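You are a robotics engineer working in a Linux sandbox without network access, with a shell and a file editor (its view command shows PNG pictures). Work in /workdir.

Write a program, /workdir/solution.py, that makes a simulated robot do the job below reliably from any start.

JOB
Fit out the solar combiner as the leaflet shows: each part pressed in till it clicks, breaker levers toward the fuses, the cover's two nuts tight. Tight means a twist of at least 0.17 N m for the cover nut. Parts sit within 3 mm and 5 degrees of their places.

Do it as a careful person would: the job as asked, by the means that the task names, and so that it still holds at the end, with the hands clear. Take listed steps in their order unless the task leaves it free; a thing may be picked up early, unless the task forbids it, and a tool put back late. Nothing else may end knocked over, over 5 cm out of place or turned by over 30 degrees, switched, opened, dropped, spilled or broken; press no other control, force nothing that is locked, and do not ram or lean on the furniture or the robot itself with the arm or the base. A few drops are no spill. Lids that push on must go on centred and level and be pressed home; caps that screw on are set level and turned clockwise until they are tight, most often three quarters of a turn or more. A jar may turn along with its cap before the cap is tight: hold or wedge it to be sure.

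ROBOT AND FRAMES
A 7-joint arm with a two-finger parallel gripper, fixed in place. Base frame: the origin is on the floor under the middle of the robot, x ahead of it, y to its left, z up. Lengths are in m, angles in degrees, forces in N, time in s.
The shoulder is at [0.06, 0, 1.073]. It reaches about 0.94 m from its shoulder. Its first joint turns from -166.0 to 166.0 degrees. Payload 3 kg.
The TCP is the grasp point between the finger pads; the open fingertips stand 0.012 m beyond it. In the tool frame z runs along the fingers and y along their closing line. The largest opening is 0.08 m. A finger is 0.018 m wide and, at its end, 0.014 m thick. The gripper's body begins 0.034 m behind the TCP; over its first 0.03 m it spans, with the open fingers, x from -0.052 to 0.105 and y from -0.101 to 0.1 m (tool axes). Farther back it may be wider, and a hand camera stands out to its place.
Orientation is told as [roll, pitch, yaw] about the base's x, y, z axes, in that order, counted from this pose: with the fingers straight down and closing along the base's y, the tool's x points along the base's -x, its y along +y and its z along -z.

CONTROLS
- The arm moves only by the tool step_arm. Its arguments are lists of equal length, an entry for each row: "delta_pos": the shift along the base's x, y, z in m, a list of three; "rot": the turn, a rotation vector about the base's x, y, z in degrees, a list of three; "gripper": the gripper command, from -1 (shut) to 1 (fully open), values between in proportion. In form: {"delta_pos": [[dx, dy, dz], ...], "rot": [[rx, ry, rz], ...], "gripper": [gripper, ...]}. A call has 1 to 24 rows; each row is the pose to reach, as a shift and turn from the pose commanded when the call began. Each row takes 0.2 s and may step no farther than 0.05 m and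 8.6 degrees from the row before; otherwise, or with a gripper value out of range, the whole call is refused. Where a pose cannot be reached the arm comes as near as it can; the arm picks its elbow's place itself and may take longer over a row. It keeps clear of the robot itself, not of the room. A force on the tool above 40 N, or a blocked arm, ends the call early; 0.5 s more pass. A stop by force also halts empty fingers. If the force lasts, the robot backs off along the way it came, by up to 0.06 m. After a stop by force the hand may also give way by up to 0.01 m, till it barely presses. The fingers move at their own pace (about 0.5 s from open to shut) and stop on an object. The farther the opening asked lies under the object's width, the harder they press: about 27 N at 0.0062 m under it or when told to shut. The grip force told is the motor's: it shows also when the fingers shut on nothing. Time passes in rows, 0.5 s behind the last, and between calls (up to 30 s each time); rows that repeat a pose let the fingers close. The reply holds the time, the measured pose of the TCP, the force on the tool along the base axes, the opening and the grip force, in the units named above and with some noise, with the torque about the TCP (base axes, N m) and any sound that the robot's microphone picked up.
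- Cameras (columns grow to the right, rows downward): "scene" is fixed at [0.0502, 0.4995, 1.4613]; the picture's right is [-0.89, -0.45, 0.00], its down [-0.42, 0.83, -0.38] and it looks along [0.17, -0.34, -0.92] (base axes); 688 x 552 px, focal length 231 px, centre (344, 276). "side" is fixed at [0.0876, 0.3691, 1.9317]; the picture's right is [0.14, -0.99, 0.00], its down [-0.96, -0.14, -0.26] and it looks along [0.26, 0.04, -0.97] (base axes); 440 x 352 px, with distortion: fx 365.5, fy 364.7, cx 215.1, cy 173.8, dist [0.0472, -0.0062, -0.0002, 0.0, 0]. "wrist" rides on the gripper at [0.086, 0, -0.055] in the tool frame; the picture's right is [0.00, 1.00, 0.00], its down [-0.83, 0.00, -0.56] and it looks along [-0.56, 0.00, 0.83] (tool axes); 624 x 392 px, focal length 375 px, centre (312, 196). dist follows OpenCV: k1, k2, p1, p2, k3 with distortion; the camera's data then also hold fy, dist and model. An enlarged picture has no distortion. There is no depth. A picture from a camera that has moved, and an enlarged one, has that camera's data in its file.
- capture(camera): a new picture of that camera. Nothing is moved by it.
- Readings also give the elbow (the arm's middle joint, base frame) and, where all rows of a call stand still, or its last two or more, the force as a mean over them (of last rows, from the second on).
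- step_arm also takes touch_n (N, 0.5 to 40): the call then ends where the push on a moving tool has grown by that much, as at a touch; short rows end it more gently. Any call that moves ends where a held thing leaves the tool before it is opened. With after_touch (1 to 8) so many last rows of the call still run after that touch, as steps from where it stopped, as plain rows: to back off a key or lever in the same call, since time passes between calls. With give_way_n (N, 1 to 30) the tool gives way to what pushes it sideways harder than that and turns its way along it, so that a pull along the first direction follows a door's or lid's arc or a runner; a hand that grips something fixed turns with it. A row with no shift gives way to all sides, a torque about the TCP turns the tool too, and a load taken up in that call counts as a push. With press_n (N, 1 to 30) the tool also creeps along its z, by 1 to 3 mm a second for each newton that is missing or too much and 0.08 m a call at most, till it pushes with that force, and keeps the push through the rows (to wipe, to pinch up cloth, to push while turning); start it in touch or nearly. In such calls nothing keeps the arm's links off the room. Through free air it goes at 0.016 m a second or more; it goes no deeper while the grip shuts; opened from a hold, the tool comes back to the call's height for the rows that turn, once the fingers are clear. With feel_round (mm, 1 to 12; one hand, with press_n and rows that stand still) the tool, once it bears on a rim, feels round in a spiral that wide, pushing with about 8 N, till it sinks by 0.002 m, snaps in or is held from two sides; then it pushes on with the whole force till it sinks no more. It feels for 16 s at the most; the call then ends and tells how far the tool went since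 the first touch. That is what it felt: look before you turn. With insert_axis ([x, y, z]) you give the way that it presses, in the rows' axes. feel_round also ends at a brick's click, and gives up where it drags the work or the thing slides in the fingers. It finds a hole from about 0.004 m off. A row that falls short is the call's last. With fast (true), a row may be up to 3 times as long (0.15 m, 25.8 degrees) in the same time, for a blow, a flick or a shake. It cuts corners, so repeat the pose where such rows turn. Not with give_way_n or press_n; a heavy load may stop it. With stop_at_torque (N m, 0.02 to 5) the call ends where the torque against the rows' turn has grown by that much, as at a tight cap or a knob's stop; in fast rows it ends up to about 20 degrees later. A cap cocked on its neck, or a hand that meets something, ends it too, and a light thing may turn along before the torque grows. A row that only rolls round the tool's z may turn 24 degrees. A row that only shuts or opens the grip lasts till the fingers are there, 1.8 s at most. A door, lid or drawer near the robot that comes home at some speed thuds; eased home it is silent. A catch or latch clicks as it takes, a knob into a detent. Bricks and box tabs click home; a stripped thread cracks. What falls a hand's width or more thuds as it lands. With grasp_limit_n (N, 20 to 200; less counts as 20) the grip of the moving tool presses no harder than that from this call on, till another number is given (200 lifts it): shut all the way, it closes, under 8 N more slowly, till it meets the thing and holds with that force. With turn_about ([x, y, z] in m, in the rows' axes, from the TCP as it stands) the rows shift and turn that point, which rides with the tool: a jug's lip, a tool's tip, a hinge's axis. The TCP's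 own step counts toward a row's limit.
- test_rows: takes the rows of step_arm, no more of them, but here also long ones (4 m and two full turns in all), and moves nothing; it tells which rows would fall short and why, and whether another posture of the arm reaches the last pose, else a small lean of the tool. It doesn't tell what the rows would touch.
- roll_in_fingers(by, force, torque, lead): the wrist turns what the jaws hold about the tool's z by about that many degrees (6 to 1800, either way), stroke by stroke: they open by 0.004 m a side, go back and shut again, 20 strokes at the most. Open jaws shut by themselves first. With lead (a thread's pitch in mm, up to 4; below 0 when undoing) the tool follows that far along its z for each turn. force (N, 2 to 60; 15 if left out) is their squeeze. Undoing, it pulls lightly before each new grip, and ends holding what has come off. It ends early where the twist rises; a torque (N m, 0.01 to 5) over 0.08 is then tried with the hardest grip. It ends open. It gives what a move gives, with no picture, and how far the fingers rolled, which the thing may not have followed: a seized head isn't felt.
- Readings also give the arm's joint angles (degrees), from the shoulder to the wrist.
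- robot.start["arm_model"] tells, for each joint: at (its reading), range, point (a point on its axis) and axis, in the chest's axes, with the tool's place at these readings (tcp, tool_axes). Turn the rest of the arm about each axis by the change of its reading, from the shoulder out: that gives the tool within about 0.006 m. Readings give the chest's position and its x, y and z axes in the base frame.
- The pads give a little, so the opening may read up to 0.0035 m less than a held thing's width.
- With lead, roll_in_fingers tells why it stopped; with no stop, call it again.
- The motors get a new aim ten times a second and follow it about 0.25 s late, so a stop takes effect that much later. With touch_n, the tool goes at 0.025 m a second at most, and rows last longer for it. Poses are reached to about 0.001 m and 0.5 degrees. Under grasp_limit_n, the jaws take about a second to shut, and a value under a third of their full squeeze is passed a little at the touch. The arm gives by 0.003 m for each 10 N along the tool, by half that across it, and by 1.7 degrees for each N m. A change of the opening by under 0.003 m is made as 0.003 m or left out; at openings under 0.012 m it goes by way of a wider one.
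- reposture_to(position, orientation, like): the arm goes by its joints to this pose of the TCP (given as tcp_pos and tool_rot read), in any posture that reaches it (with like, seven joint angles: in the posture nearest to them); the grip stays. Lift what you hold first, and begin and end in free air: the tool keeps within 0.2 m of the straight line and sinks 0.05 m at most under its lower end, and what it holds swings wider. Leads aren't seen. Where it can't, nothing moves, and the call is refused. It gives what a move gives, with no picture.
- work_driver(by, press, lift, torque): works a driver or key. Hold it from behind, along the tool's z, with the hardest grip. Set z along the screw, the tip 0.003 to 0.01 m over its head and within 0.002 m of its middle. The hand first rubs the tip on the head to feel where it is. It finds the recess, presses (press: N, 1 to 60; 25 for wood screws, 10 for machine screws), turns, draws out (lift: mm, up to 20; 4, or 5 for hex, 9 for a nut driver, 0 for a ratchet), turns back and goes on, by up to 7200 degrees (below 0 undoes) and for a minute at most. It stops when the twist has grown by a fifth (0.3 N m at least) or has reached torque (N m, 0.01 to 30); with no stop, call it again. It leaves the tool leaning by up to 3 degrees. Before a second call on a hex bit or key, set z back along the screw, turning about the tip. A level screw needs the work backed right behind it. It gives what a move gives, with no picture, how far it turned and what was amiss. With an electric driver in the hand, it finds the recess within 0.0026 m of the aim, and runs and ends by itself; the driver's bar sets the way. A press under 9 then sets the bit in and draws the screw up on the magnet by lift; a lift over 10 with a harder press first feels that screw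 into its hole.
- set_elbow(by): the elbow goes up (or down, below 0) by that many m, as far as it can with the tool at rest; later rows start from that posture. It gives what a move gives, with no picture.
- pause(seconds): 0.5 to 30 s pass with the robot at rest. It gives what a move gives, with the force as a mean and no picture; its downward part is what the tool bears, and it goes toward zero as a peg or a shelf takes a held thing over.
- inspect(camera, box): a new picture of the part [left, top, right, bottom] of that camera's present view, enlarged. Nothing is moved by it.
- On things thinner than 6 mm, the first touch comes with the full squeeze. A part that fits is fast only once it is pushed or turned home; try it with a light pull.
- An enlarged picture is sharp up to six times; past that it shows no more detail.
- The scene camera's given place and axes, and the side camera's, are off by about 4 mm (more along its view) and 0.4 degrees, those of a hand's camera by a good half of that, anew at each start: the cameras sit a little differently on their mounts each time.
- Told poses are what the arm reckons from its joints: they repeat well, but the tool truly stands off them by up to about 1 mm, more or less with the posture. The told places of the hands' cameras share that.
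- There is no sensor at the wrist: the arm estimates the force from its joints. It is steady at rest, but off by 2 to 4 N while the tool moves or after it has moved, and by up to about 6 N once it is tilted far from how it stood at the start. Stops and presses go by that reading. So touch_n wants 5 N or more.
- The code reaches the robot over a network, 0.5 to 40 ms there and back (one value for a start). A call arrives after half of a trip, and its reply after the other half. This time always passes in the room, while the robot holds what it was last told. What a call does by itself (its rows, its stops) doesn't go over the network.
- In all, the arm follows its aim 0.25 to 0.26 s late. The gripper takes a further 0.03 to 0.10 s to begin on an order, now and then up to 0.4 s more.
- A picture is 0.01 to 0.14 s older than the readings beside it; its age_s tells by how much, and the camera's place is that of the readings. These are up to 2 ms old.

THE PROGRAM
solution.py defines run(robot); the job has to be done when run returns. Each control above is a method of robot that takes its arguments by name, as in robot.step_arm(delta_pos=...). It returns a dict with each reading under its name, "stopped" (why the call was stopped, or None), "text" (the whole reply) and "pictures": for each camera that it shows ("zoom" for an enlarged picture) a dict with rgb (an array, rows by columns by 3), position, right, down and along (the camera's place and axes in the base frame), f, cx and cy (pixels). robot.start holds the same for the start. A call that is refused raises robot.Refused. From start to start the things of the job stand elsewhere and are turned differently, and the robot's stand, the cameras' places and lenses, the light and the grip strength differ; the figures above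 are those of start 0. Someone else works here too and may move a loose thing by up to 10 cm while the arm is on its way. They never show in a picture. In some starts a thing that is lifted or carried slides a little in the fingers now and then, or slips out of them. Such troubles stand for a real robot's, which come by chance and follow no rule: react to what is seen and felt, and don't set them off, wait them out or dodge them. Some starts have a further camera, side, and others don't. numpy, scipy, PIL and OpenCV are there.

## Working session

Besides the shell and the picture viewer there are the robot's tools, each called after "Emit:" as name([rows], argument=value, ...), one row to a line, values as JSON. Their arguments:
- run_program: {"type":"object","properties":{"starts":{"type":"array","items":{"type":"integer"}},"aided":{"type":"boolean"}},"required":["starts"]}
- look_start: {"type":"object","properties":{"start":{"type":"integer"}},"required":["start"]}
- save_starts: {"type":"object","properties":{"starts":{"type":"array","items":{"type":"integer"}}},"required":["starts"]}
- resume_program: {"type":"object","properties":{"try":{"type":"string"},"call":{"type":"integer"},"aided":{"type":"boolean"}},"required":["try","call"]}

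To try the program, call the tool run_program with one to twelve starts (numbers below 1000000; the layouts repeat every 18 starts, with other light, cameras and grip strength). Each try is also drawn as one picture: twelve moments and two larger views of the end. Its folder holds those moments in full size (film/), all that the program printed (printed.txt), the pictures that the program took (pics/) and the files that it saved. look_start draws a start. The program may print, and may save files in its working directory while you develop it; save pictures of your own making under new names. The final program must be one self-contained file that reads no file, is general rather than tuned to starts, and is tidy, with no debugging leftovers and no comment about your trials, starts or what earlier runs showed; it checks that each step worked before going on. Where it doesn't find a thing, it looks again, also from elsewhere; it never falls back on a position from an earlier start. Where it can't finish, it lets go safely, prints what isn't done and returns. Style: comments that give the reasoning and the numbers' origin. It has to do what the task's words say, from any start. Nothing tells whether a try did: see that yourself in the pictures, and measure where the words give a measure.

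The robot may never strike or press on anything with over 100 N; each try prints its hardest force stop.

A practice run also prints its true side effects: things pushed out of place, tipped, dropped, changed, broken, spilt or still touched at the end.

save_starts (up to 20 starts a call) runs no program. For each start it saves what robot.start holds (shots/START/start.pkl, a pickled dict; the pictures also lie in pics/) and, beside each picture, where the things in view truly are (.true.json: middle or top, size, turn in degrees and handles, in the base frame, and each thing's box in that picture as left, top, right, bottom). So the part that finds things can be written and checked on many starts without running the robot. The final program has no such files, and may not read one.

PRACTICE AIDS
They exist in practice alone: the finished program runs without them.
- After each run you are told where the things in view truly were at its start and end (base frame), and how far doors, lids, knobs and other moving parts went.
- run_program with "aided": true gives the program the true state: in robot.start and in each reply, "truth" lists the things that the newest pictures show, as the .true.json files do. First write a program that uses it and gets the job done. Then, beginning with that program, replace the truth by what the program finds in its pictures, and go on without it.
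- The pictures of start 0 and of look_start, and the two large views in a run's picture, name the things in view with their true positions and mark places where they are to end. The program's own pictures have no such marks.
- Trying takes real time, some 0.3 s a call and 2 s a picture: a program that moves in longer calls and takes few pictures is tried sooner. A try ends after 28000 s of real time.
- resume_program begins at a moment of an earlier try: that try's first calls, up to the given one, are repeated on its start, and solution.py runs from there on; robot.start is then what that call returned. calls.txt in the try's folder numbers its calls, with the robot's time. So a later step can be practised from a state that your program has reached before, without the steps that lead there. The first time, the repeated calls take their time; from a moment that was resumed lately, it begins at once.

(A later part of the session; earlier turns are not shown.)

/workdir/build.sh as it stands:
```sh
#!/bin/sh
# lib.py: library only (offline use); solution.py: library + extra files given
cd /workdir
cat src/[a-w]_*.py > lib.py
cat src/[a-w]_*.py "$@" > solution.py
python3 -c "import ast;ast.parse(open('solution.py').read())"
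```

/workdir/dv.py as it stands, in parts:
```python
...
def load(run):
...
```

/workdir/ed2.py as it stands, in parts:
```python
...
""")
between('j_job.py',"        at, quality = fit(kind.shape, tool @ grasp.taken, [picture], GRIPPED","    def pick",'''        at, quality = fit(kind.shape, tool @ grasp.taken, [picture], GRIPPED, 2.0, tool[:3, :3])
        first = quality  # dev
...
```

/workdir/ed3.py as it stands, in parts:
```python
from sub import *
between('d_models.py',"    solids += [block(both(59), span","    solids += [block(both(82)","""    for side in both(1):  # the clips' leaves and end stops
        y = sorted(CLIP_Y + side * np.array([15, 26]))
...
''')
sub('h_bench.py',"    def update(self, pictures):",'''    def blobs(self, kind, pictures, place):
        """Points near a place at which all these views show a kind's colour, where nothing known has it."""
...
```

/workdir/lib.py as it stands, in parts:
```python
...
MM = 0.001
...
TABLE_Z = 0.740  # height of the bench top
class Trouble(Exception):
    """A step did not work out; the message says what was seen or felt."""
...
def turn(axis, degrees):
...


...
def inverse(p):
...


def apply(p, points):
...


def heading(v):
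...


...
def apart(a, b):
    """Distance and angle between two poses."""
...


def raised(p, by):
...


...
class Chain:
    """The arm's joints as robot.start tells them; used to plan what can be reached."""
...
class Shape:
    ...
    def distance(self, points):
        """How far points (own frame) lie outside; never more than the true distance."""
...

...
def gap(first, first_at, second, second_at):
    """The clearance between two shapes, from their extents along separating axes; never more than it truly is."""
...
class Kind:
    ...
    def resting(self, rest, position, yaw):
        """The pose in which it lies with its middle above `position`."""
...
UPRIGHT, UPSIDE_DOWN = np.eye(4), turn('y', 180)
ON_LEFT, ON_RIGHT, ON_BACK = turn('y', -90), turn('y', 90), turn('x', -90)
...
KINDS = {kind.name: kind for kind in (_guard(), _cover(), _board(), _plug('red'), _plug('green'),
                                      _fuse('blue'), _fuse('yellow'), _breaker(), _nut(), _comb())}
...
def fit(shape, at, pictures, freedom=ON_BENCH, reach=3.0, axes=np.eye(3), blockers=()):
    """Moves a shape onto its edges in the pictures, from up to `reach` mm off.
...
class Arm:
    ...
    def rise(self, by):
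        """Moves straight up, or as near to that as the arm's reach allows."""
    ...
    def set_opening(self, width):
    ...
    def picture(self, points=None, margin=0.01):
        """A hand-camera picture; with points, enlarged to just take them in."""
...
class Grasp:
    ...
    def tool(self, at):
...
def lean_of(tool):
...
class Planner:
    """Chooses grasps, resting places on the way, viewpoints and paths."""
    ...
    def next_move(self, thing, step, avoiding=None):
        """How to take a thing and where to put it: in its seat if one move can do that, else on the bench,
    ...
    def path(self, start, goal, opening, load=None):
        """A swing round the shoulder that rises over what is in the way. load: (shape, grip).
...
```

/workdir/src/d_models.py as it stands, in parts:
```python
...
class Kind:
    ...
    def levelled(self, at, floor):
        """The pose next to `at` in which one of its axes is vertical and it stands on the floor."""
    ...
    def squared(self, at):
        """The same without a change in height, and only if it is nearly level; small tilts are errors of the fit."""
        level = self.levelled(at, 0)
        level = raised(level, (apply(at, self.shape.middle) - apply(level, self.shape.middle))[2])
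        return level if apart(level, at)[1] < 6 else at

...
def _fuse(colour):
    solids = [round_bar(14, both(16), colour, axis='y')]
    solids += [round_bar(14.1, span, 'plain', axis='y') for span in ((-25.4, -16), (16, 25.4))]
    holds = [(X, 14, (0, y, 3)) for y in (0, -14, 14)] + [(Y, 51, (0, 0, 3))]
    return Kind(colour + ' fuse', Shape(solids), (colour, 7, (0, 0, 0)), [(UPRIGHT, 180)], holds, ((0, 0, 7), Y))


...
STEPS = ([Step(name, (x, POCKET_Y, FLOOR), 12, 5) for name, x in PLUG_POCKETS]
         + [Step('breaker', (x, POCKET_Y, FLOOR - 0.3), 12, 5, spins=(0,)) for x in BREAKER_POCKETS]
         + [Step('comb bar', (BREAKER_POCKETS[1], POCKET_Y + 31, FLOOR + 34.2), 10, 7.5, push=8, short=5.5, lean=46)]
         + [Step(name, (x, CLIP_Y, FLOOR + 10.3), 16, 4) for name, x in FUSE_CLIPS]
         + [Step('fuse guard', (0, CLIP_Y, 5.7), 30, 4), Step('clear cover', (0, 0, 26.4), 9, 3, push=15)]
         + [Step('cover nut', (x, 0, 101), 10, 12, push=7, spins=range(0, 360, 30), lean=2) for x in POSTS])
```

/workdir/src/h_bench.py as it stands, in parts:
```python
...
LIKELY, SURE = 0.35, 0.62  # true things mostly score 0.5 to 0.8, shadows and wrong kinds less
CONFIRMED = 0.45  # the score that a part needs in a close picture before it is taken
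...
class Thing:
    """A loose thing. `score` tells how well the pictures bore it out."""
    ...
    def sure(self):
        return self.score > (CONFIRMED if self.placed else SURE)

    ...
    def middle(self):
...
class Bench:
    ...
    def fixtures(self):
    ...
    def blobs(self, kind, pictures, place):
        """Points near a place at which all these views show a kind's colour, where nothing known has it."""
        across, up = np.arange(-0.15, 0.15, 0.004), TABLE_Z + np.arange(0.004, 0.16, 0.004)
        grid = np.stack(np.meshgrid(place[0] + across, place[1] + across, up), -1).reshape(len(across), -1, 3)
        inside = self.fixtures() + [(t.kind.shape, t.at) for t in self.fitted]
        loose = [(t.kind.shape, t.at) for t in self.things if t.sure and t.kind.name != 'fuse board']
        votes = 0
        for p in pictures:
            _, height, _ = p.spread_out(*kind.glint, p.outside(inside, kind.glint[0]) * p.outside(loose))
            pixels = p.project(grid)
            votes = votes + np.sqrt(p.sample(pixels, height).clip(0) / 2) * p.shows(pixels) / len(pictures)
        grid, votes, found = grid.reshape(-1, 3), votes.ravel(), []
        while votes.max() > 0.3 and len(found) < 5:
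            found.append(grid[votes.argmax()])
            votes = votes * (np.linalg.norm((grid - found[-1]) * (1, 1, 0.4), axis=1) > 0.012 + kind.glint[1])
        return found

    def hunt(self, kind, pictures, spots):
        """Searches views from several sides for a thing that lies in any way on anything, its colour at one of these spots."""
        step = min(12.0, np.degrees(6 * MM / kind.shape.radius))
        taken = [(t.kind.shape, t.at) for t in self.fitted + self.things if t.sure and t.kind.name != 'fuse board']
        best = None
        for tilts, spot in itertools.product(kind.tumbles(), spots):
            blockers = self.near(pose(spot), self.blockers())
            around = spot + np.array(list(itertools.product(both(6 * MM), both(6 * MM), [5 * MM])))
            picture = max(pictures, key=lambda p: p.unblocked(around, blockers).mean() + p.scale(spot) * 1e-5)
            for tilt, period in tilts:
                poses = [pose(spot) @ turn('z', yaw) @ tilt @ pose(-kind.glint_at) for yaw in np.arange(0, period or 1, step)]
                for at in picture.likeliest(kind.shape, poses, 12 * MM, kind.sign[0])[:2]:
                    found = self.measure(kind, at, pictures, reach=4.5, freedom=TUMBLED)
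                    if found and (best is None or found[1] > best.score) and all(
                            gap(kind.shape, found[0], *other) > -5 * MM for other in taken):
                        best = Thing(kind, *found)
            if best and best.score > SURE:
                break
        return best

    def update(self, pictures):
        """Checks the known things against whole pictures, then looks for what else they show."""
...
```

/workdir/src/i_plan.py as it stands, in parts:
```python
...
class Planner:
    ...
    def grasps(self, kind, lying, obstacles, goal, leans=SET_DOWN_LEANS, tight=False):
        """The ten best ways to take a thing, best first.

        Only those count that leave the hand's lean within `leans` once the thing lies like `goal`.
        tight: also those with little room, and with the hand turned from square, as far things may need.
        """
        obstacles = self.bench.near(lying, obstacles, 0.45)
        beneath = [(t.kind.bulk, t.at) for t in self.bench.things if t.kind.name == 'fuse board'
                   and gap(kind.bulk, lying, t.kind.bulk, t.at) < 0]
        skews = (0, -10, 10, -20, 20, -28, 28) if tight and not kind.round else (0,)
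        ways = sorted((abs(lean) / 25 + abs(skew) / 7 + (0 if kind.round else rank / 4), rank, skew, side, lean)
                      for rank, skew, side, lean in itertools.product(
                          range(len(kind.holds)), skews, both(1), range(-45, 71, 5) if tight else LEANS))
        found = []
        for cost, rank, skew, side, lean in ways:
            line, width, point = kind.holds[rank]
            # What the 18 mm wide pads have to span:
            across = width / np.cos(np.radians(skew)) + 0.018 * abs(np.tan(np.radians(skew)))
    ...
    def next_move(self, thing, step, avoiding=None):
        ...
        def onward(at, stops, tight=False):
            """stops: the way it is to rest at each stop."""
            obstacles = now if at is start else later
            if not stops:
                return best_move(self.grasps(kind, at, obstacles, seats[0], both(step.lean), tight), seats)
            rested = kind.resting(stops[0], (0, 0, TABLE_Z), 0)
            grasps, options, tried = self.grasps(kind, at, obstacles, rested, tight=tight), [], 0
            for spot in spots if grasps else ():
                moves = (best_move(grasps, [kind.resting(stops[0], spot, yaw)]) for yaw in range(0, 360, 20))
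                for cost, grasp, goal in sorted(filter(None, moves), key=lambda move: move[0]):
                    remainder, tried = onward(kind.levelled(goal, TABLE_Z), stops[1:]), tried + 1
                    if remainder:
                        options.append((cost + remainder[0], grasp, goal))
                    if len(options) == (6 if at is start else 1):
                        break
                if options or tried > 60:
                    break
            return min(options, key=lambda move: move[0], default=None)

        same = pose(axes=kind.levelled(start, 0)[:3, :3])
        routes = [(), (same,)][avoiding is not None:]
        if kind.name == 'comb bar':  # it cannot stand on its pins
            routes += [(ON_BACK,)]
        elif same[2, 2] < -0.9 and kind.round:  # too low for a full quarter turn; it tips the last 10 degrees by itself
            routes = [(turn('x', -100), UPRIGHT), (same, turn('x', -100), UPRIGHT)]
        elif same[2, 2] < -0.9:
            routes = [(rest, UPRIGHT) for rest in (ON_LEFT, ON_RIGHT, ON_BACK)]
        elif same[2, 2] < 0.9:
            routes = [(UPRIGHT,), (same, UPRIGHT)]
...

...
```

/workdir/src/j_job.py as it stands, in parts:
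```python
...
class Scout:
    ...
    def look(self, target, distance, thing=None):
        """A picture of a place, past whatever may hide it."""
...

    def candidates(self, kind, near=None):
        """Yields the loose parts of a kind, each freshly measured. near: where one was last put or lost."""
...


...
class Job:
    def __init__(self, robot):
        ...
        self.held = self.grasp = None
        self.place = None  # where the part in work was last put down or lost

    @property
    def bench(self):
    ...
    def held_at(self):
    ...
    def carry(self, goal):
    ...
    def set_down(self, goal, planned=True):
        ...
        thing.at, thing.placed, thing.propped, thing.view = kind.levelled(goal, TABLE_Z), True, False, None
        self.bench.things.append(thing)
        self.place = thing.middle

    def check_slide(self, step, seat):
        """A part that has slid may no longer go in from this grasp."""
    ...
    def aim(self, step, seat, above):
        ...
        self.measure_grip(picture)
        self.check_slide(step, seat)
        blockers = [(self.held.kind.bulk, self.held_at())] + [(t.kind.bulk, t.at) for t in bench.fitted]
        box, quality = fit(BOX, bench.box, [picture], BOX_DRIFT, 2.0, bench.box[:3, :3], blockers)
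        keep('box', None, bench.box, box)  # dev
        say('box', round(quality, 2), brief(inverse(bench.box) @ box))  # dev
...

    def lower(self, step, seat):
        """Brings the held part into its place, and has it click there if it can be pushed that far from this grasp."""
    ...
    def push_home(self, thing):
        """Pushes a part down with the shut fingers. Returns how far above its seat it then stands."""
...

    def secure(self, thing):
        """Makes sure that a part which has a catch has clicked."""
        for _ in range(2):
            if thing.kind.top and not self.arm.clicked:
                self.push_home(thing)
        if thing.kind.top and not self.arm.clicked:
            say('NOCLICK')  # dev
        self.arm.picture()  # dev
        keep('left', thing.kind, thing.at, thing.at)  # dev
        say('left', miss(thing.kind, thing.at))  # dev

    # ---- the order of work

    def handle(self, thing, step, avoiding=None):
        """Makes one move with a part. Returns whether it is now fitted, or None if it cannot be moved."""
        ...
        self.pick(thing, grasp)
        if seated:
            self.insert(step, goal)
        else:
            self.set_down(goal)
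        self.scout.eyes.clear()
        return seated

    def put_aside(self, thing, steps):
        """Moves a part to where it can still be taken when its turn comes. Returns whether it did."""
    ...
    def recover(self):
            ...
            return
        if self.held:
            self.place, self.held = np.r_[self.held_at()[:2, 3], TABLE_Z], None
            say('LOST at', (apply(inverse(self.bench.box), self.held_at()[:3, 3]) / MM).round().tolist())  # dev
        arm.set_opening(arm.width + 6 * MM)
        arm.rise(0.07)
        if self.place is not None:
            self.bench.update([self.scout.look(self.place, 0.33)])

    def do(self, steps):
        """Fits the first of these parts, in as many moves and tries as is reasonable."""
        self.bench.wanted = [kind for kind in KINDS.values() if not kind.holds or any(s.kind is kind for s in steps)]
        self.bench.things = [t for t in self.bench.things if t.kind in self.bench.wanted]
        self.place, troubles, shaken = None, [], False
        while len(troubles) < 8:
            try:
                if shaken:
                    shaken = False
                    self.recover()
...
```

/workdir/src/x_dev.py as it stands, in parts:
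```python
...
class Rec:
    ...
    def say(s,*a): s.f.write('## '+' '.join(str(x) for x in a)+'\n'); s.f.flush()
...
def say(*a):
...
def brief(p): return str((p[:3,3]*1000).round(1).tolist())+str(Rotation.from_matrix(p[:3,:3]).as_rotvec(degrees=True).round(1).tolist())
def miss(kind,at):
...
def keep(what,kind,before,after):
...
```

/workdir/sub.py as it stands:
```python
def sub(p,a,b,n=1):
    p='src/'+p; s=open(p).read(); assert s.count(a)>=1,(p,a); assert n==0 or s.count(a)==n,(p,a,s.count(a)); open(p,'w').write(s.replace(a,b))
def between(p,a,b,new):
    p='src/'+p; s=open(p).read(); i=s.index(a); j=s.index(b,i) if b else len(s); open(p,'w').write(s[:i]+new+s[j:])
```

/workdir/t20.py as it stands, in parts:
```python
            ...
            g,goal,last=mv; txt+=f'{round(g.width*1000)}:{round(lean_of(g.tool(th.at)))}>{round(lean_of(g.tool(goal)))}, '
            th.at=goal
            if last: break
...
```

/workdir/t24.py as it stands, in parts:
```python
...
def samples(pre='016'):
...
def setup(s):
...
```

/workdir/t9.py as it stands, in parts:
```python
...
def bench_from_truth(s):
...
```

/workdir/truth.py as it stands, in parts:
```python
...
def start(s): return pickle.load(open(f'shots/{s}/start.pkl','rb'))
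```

```bash
cd /workdir && cat > ed1.py <<'EOF'
from sub import *
sub('d_models.py','''        """The same without a change in height, and only if it is nearly level; small tilts are errors of the fit."""
''','''        """The same without a change in height, and only if it is nearly level; small tilts are errors of the fit."""
        if self.round and abs(at[2, 2]) < 0.99:  # any side of a round thing may count as its back
            at = at @ turn('z', heading(-at[2]) - 90)
''')
sub('h_bench.py',"return self.score > (CONFIRMED if self.placed else SURE)","return self.score > (CONFIRMED if self.placed or self.propped else SURE)")
sub('h_bench.py','''        grid, votes, found = grid.reshape(-1, 3), votes.ravel(), []
''','''        grid, votes, found = grid.reshape(-1, 3), votes.ravel(), []
        for thing in self.fitted:
            if thing.kind.bulk is not thing.kind.shape:  # nothing falls through the clear cover
                votes = votes * (thing.kind.bulk.distance(apply(inverse(thing.at), grid)) > 0)
''')
sub('h_bench.py','''        taken = [(t.kind.shape, t.at) for t in self.fitted + self.things if t.sure and t.kind.name != 'fuse board']
''','''        taken = self.fixtures() + [(t.kind.shape, t.at) for t in self.fitted + self.things if t.sure]
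''')
sub('h_bench.py','''                    if found and (best is None or found[1] > best.score) and all(
                            gap(kind.shape, found[0], *other) > -5 * MM for other in taken):
                        best = Thing(kind, *found)
            if best and best.score > SURE:
                break
''','''                    thing = found and Thing(kind, *found)
                    if thing and (best is None or thing.score > best.score) and thing.middle[2] > TABLE_Z + 3 * MM and all(
                            shape.distance(apply(inverse(where), [thing.middle])) > 3 * MM for shape, where in taken):
                        best = thing
            if best and best.score > SURE - 0.04:  # parts of it are mostly hidden or in deep shade
                break
''')
sub('i_plan.py','''        beneath = [(t.kind.bulk, t.at) for t in self.bench.things if t.kind.name == 'fuse board'
                   and gap(kind.bulk, lying, t.kind.bulk, t.at) < 0]
''','''        beneath = [other for other in obstacles if gap(kind.bulk, lying, *other) < 2 * MM]
''')
sub('i_plan.py',"onward(kind.levelled(goal, TABLE_Z), stops[1:]), tried + 1","onward(kind.squared(kind.levelled(goal, TABLE_Z)), stops[1:]), tried + 1")
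between('i_plan.py',"        elif same[2, 2] < -0.9 and kind.round:","        elif same[2, 2] < -0.9:\n",'''        elif kind.round and same[2, 2] < 0.9:  # too low for a full quarter turn; it tips the last 15 degrees by itself
            routes = [(turn('x', -15),), (same, turn('x', -15))]
            if same[2, 2] < -0.9:
                routes = [(turn('x', -105) @ turn('z', spin), turn('x', -15)) for spin in range(0, 180, 30)]
''')
sub('j_job.py','''    def candidates(self, kind, near=None):''','''    def find_fallen(self, kind, place):
        """Looks from three sides for a part that may lie in any way on anything. Returns where it is, or None."""
        bench, target = self.bench, np.r_[place[:2], TABLE_Z + 0.03]
        others = [t.middle for t in bench.things if t.kind is kind and t.sure]
        self.eyes.clear()
        pictures = [self.look(target, 0.30) for _ in range(3)]
        self.eyes.clear()
        bench.update(pictures)
        for thing in bench.things:
            if thing.kind is kind and thing.sure and all(np.linalg.norm(thing.middle - other) > 0.01 for other in others):
                return thing.middle
        # On its seat it does not stand out, since the marks there have its colour.
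        seats = [apply(raised(bench.box @ step.seats[0], 6 * MM), kind.glint_at) for step in STEPS if step.kind is kind]
        spots = bench.blobs(kind, pictures, place) + [s for s in seats if np.linalg.norm((s - place)[:2]) < 0.06]
        thing = bench.hunt(kind, pictures, spots)
        say('HUNT', kind.name, thing and (round(thing.score, 2), brief(inverse(bench.box) @ thing.at), miss(kind, thing.at)))  # dev
        if thing is None or thing.score < CONFIRMED:
            return None
        thing.propped = True
        bench.things = [t for t in bench.things if t.sure or gap(kind.bulk, thing.at, t.kind.bulk, t.at) > 0] + [thing]
        return thing.middle

    def candidates(self, kind, near=None):''')
sub('j_job.py','''        self.place = None  # where the part in work was last put down or lost
''','''        self.place = None  # where the part in work was last put down or lost
        self.lost = None  # a part that is out of the fingers and has yet to be found again
''')
sub('j_job.py','''        self.bench.things.append(thing)
        self.place = thing.middle
''','''        if apart(thing.at, goal)[1] > 8:  # it tips over by itself, so it has to be looked for
            thing.score = LIKELY
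        self.bench.things.append(thing)
        self.place = thing.middle
''')
sub('j_job.py','''        self.check_slide(step, seat)
        self.carry(raised(bench.box @ seat, step.entry + 0.025))
        self.lower(step, seat)
''','''        self.check_slide(step, seat)
        self.carry(raised(bench.box @ seat, step.entry + 0.025))
        self.lower(step, seat)
''')
between('j_job.py',"    def secure(self, thing):","    # ---- the order of work",'''    def secure(self, thing):
        """Makes sure that a part which has a catch has clicked, or at least stands as deep as it does then."""
        height = 0.0
        for _ in range(2):
            if thing.kind.top and not self.arm.clicked:
                height = self.push_home(thing)
        self.arm.picture()  # dev
        keep('left', thing.kind, thing.at, thing.at)  # dev
        say('left', miss(thing.kind, thing.at))  # dev
        if not self.arm.clicked and height > 2.5 * MM:  # under the push, seated parts read up to 2 mm high
            self.lost = self.bench.fitted.pop()
            raise Trouble(f'the {thing.kind.name} does not click')

''')
sub('j_job.py','''                if seated:
                    return
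                if seated is None:
                    break
            stuck.append(thing)
        if not stuck:
            raise Trouble(f'no {step.kind.name} is to be seen')
''','''                if seated or not thing.sure:
                    return
                if seated is None:
                    break
            stuck.append(thing)
        if not stuck:
            places = ([] if self.place is None else [self.place]) + [self.bench.box[:3, 3]]
            if any(self.scout.find_fallen(step.kind, place) is not None for place in places):
                return
            raise Trouble(f'no {step.kind.name} is to be seen')
''')
between('j_job.py',"        if self.held:\n            self.place, self.held","    def do(self, steps):",'''        if self.held:
            self.held.at = self.held_at()
            self.lost, self.held = self.held, None
            say('LOST at', (apply(inverse(self.bench.box), self.held_at()[:3, 3]) / MM).round().tolist())  # dev
        arm.set_opening(arm.width + 6 * MM)
        arm.rise(0.07)
        if self.lost:
            lost, self.lost, self.place = self.lost, None, self.lost.middle
            for place in (lost.middle, (lost.middle + self.bench.box[:3, 3]) / 2):  # it is most in the way in the box
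                found = self.scout.find_fallen(lost.kind, place)
                if found is not None:
                    self.place = found
                    break
        elif self.place is not None:
            self.bench.update([self.scout.look(self.place, 0.33)])

''')
EOF
python3 ed1.py && ./build.sh src/x_dev.py src/e4.py && sed -i "s/th.at=goal$/th.at=st.kind.levelled(goal,TABLE_Z)/" t20.py && (timeout 500 python3 t20.py 4 & timeout 500 python3 t20.py 1 > /tmp/o1; wait; cat /tmp/o1)
```

```text
green plug [-0.0, 0.0, -1.0] 18:45>-45, 18:-20>70, 45:0>0,  4s
green plug [0.0, -1.0, 0.0] 54:-10>-10, 18:-20>70, 45:0>0,  5s
cover nut [-0.0, 0.0, -1.0] FAIL 0s
cover nut [0.0, -1.0, 0.0] FAIL 0s
breaker [1.0, 0.0, 0.0] 45:-20>70, 45:0>0,  1s
breaker [-1.0, 0.0, 0.0] 44:0>0, 45:-20>70, 45:0>0,  2s
breaker [0.0, -1.0, 0.0] 44:-10>-10, 18:-20>70, 45:0>0,  5s
comb bar [0.0, 1.0, 0.0] 43:10>10, 20:50>-40,  1s
comb bar [1.0, 0.0, 0.0] 12:0>0, 12:50>-40,  1s
comb bar [-0.0, 0.0, -1.0] FAIL 1s
fuse guard [0.0, -1.0, 0.0] FAIL 0s
fuse guard [-0.0, 0.0, -1.0] 66:-35>55, 66:-40>50, 49:-20>-20,  3s
green plug [-0.0, 0.0, -1.0] 45:70>-20, 45:-20>70, 45:0>0,  2s
green plug [0.0, -1.0, 0.0] 54:0>0, 18:-30>60, 45:0>0,  5s
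cover nut [-0.0, 0.0, -1.0] 22:-20>55, 22:-141>-35, 22:0>0,  4s
cover nut [0.0, -1.0, 0.0] FAIL 0s
breaker [1.0, 0.0, 0.0] 44:0>0, 45:-20>70, 45:0>0,  3s
breaker [-1.0, 0.0, 0.0] 45:0>0, 45:-20>70, 45:0>0,  3s
breaker [0.0, -1.0, 0.0] 44:0>0, 18:-20>70, 45:0>0,  5s
comb bar [0.0, 1.0, 0.0] 58:0>0, 20:50>-40,  2s
comb bar [1.0, 0.0, 0.0] 12:60>-30,  0s
comb bar [-0.0, 0.0, -1.0] FAIL 6s
fuse guard [0.0, -1.0, 0.0] FAIL 0s
fuse guard [-0.0, 0.0, -1.0] 66:60>-30, 66:50>-40, 49:0>0,  3s
```

```bash
cd /workdir && cat > t26.py <<'EOF'
import sys; a=sys.argv[1:]; sys.argv=['x','0']
exec(open('t9.py').read())
for s in map(int,a):
  B=bench_from_truth(s); PL=Planner(Chain(start(s)),B)
  for name,rests in (('cover nut',[UPSIDE_DOWN,ON_BACK,ON_LEFT]),):
    st=next(x for x in STEPS if x.kind.name==name); th=next(t for t in B.things if t.kind is st.kind); keep=th.at; c=th.middle
    for rest in rests:
        th.at=st.kind.resting(rest,(*c[:2],TABLE_Z),20+s*37); txt=''; t0=time.time()
        for k in range(5):
            mv=PL.next_move(th,st)
            if not mv: txt+='FAIL'; break
            g,goal,last=mv; txt+=f'{round(g.width*1000)}:{round(lean_of(g.tool(st.kind.squared(th.at))))}>{round(lean_of(g.tool(goal)))}, '
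            th.at=st.kind.levelled(goal,TABLE_Z)
            if last: break
        print(s,name,rest[2,:3].round().tolist(),txt,f'{time.time()-t0:.0f}s',flush=True)
    th.at=keep
EOF
python3 t26.py 1 4 7
```

```text
1 cover nut [-0.0, 0.0, -1.0] 22:-20>55, 22:-20>55, 22:0>0,  1s
1 cover nut [0.0, -1.0, 0.0] 22:0>0, 22:55>-20, 22:0>0,  3s
1 cover nut [1.0, 0.0, 0.0] 22:0>0, 22:55>-20, 22:0>0,  2s
4 cover nut [-0.0, 0.0, -1.0] 22:50>-25, 22:-20>55, 22:0>0,  3s
4 cover nut [0.0, -1.0, 0.0] 22:-20>55, 22:0>0,  1s
4 cover nut [1.0, 0.0, 0.0] 22:-20>55, 22:0>0,  1s
7 cover nut [-0.0, 0.0, -1.0] 22:-20>55, 22:-30>45, 22:0>0,  3s
7 cover nut [0.0, -1.0, 0.0] 22:-30>45, 22:0>0,  3s
7 cover nut [1.0, 0.0, 0.0] 22:-20>55, 22:0>0,  2s
```

```bash
cd /workdir && ls found*.pkl; cat > t27.py <<'EOF'
from t24 import *
S=samples(); F={}
for f in sorted(glob.glob('found*.pkl'),key=lambda f:__import__('os').path.getmtime(f)): F.update(pickle.load(open(f,'rb')))
import sys
for i in range(int(sys.argv[1]),len(S),2):
    s=S[i]
    if F.get(i) is None: continue
    B,P=setup(s); K=KINDS[s['kind']]; th=Thing(K,F[i],.6); th.propped=True; B.things.append(th)
    PL=Planner(Chain(start(int(s['run'][5:]) if s['run'].startswith('start') else int(s['run'].split('start')[-1]))),B)
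    used=[t.at for t in B.fitted]
    st=next(x for x in STEPS if x.kind is K and all(np.linalg.norm((B.box@x.seats[0]-u)[:3,3])>.005 for u in used))
    t0=time.time(); mv=PL.next_move(th,st)
    print(i,K.name,(apply(inverse(B.box),th.middle)/MM).round().astype(int),'up',th.at[2,:3].round(1),mv and f'{round(mv[0].width*1000)}:{round(lean_of(mv[0].tool(th.at)))}>{round(lean_of(mv[0].tool(mv[1])))} {mv[2]}',f'{time.time()-t0:.0f}s',flush=True)
EOF
(python3 t27.py 0 > /tmp/o0 2>&1 & python3 t27.py 1 > /tmp/o1 2>&1; wait; cat /tmp/o0 /tmp/o1 | sort -n)
```

```text
found0.pkl
found17.pkl
0 cover nut [-112  -19   30] up [-0.8  0.3  0.5] None 0s
1 cover nut [ 28  52 113] up [-0. -0.  1.] 22:0>0 True 1s
2 breaker [34 49 36] up [-1. -0.  0.] 67:20>20 False 2s
3 red plug [-29  66  35] up [ 1.  -0.3 -0. ] 54:-10>6 False 5s
4 blue fuse [-48 -52  32] up [0. 0. 1.] 14:0>0 True 0s
5 yellow fuse [-18 -49  34] up [0.1 0.  1. ] 14:0>0 True 0s
6 comb bar [32 33 50] up [ 0. -1. -0.] 58:1>0 False 2s
7 breaker [46 40 53] up [ 0. -0.  1.] 45:0>0 True 0s
8 blue fuse [-48 -52  32] up [-0.1  0.   1. ] 14:-3>0 True 0s
9 yellow fuse [ 25 -60  23] up [ 0. -0.  1.] None 1s
10 clear cover [  0   1 110] up [-0.   0.1  1. ] 30:0>0 True 0s
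11 breaker [170 -18  12] up [-1.   0.  -0.1] None 3s
12 blue fuse [-106  -45   12] up [0. 0. 1.] None 1s
13 yellow fuse [-19 -13   3] up [-0.5 -0.1  0.9] None 1s
14 clear cover [124  47 110] up [-0.  -0.3  0.9] 30:0>0 True 0s
15 cover nut [  33 -186   11] up [ 0.9 -0.4  0. ] 22:-2>0 False 2s
16 cover nut [ 92  -1 111] up [0. 0. 1.] 22:-1>0 True 1s
17 breaker [75 42 36] up [-1.  0.  0.] None 1s
18 blue fuse [-145  -44    6] up [0.5 0.1 0.8] None 1s
19 breaker [53 40 36] up [-1.  0. -0.] 67:0>0 False 3s
20 red plug [-67  42  53] up [0.  0.1 1. ] 45:11>10 True 0s
21 blue fuse [-48 -52  33] up [-0. -0.  1.] 14:1>0 True 0s
22 yellow fuse [ 18 -51  23] up [-0.2  0.   1. ] 51:0>9 False 5s
23 comb bar [50 45 52] up [ 0. -1.  0.] 20:0>0 False 2s
24 comb bar [-27  -2  24] up [ 0.4 -0.9 -0.3] None 2s
25 green plug [-104   40   33] up [ 0.7  0.  -0.7] 45:5>52 False 2s
26 blue fuse [-48 -51  32] up [-0.4 -0.   0.9] None 3s
27 yellow fuse [-109  -65   11] up [0.1 0.  1. ] None 1s
28 fuse guard [ -8 -52  37] up [-0.1  0.   1. ] 49:-2>0 True 0s
29 yellow fuse [-80 -60  14] up [-0.1  0.   1. ] None 1s
30 blue fuse [-106  -55   14] up [0. 0. 1.] None 1s
31 comb bar [-61  49  34] up [-0. -1. -0.] 43:-1>0 False 1s
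32 fuse guard [ 37 -85  81] up [-0.1 -0.9  0.4] 49:30>-39 False 3s
```

```bash
cd /workdir && cat > ed2.py <<'EOF'
from sub import *
sub('d_models.py','''        if self.round and abs(at[2, 2]) < 0.99:  # any side of a round thing may count as its back
            at = at @ turn('z', heading(-at[2]) - 90)
''','''        if self.round and abs(at[2, 2]) < 0.99:  # any side of a nut may count as its back, any of a fuse as its top
            at = at @ turn('z', heading(-at[2]) - 90)
        if self.name.endswith('fuse'):
            at = at @ turn('y', heading(at[2, [2, 0]]))
''')
sub('d_models.py',"for y in (0, -14, 14)] + [(Y, 51, (0, 0, 3))]","for y in (0, -14, 14, -25, 25)] + [(Y, 51, (x, 0, 3)) for x in (0, -6, 6)]")
EOF
python3 ed2.py && ./build.sh src/x_dev.py src/e4.py
```

```text
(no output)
```

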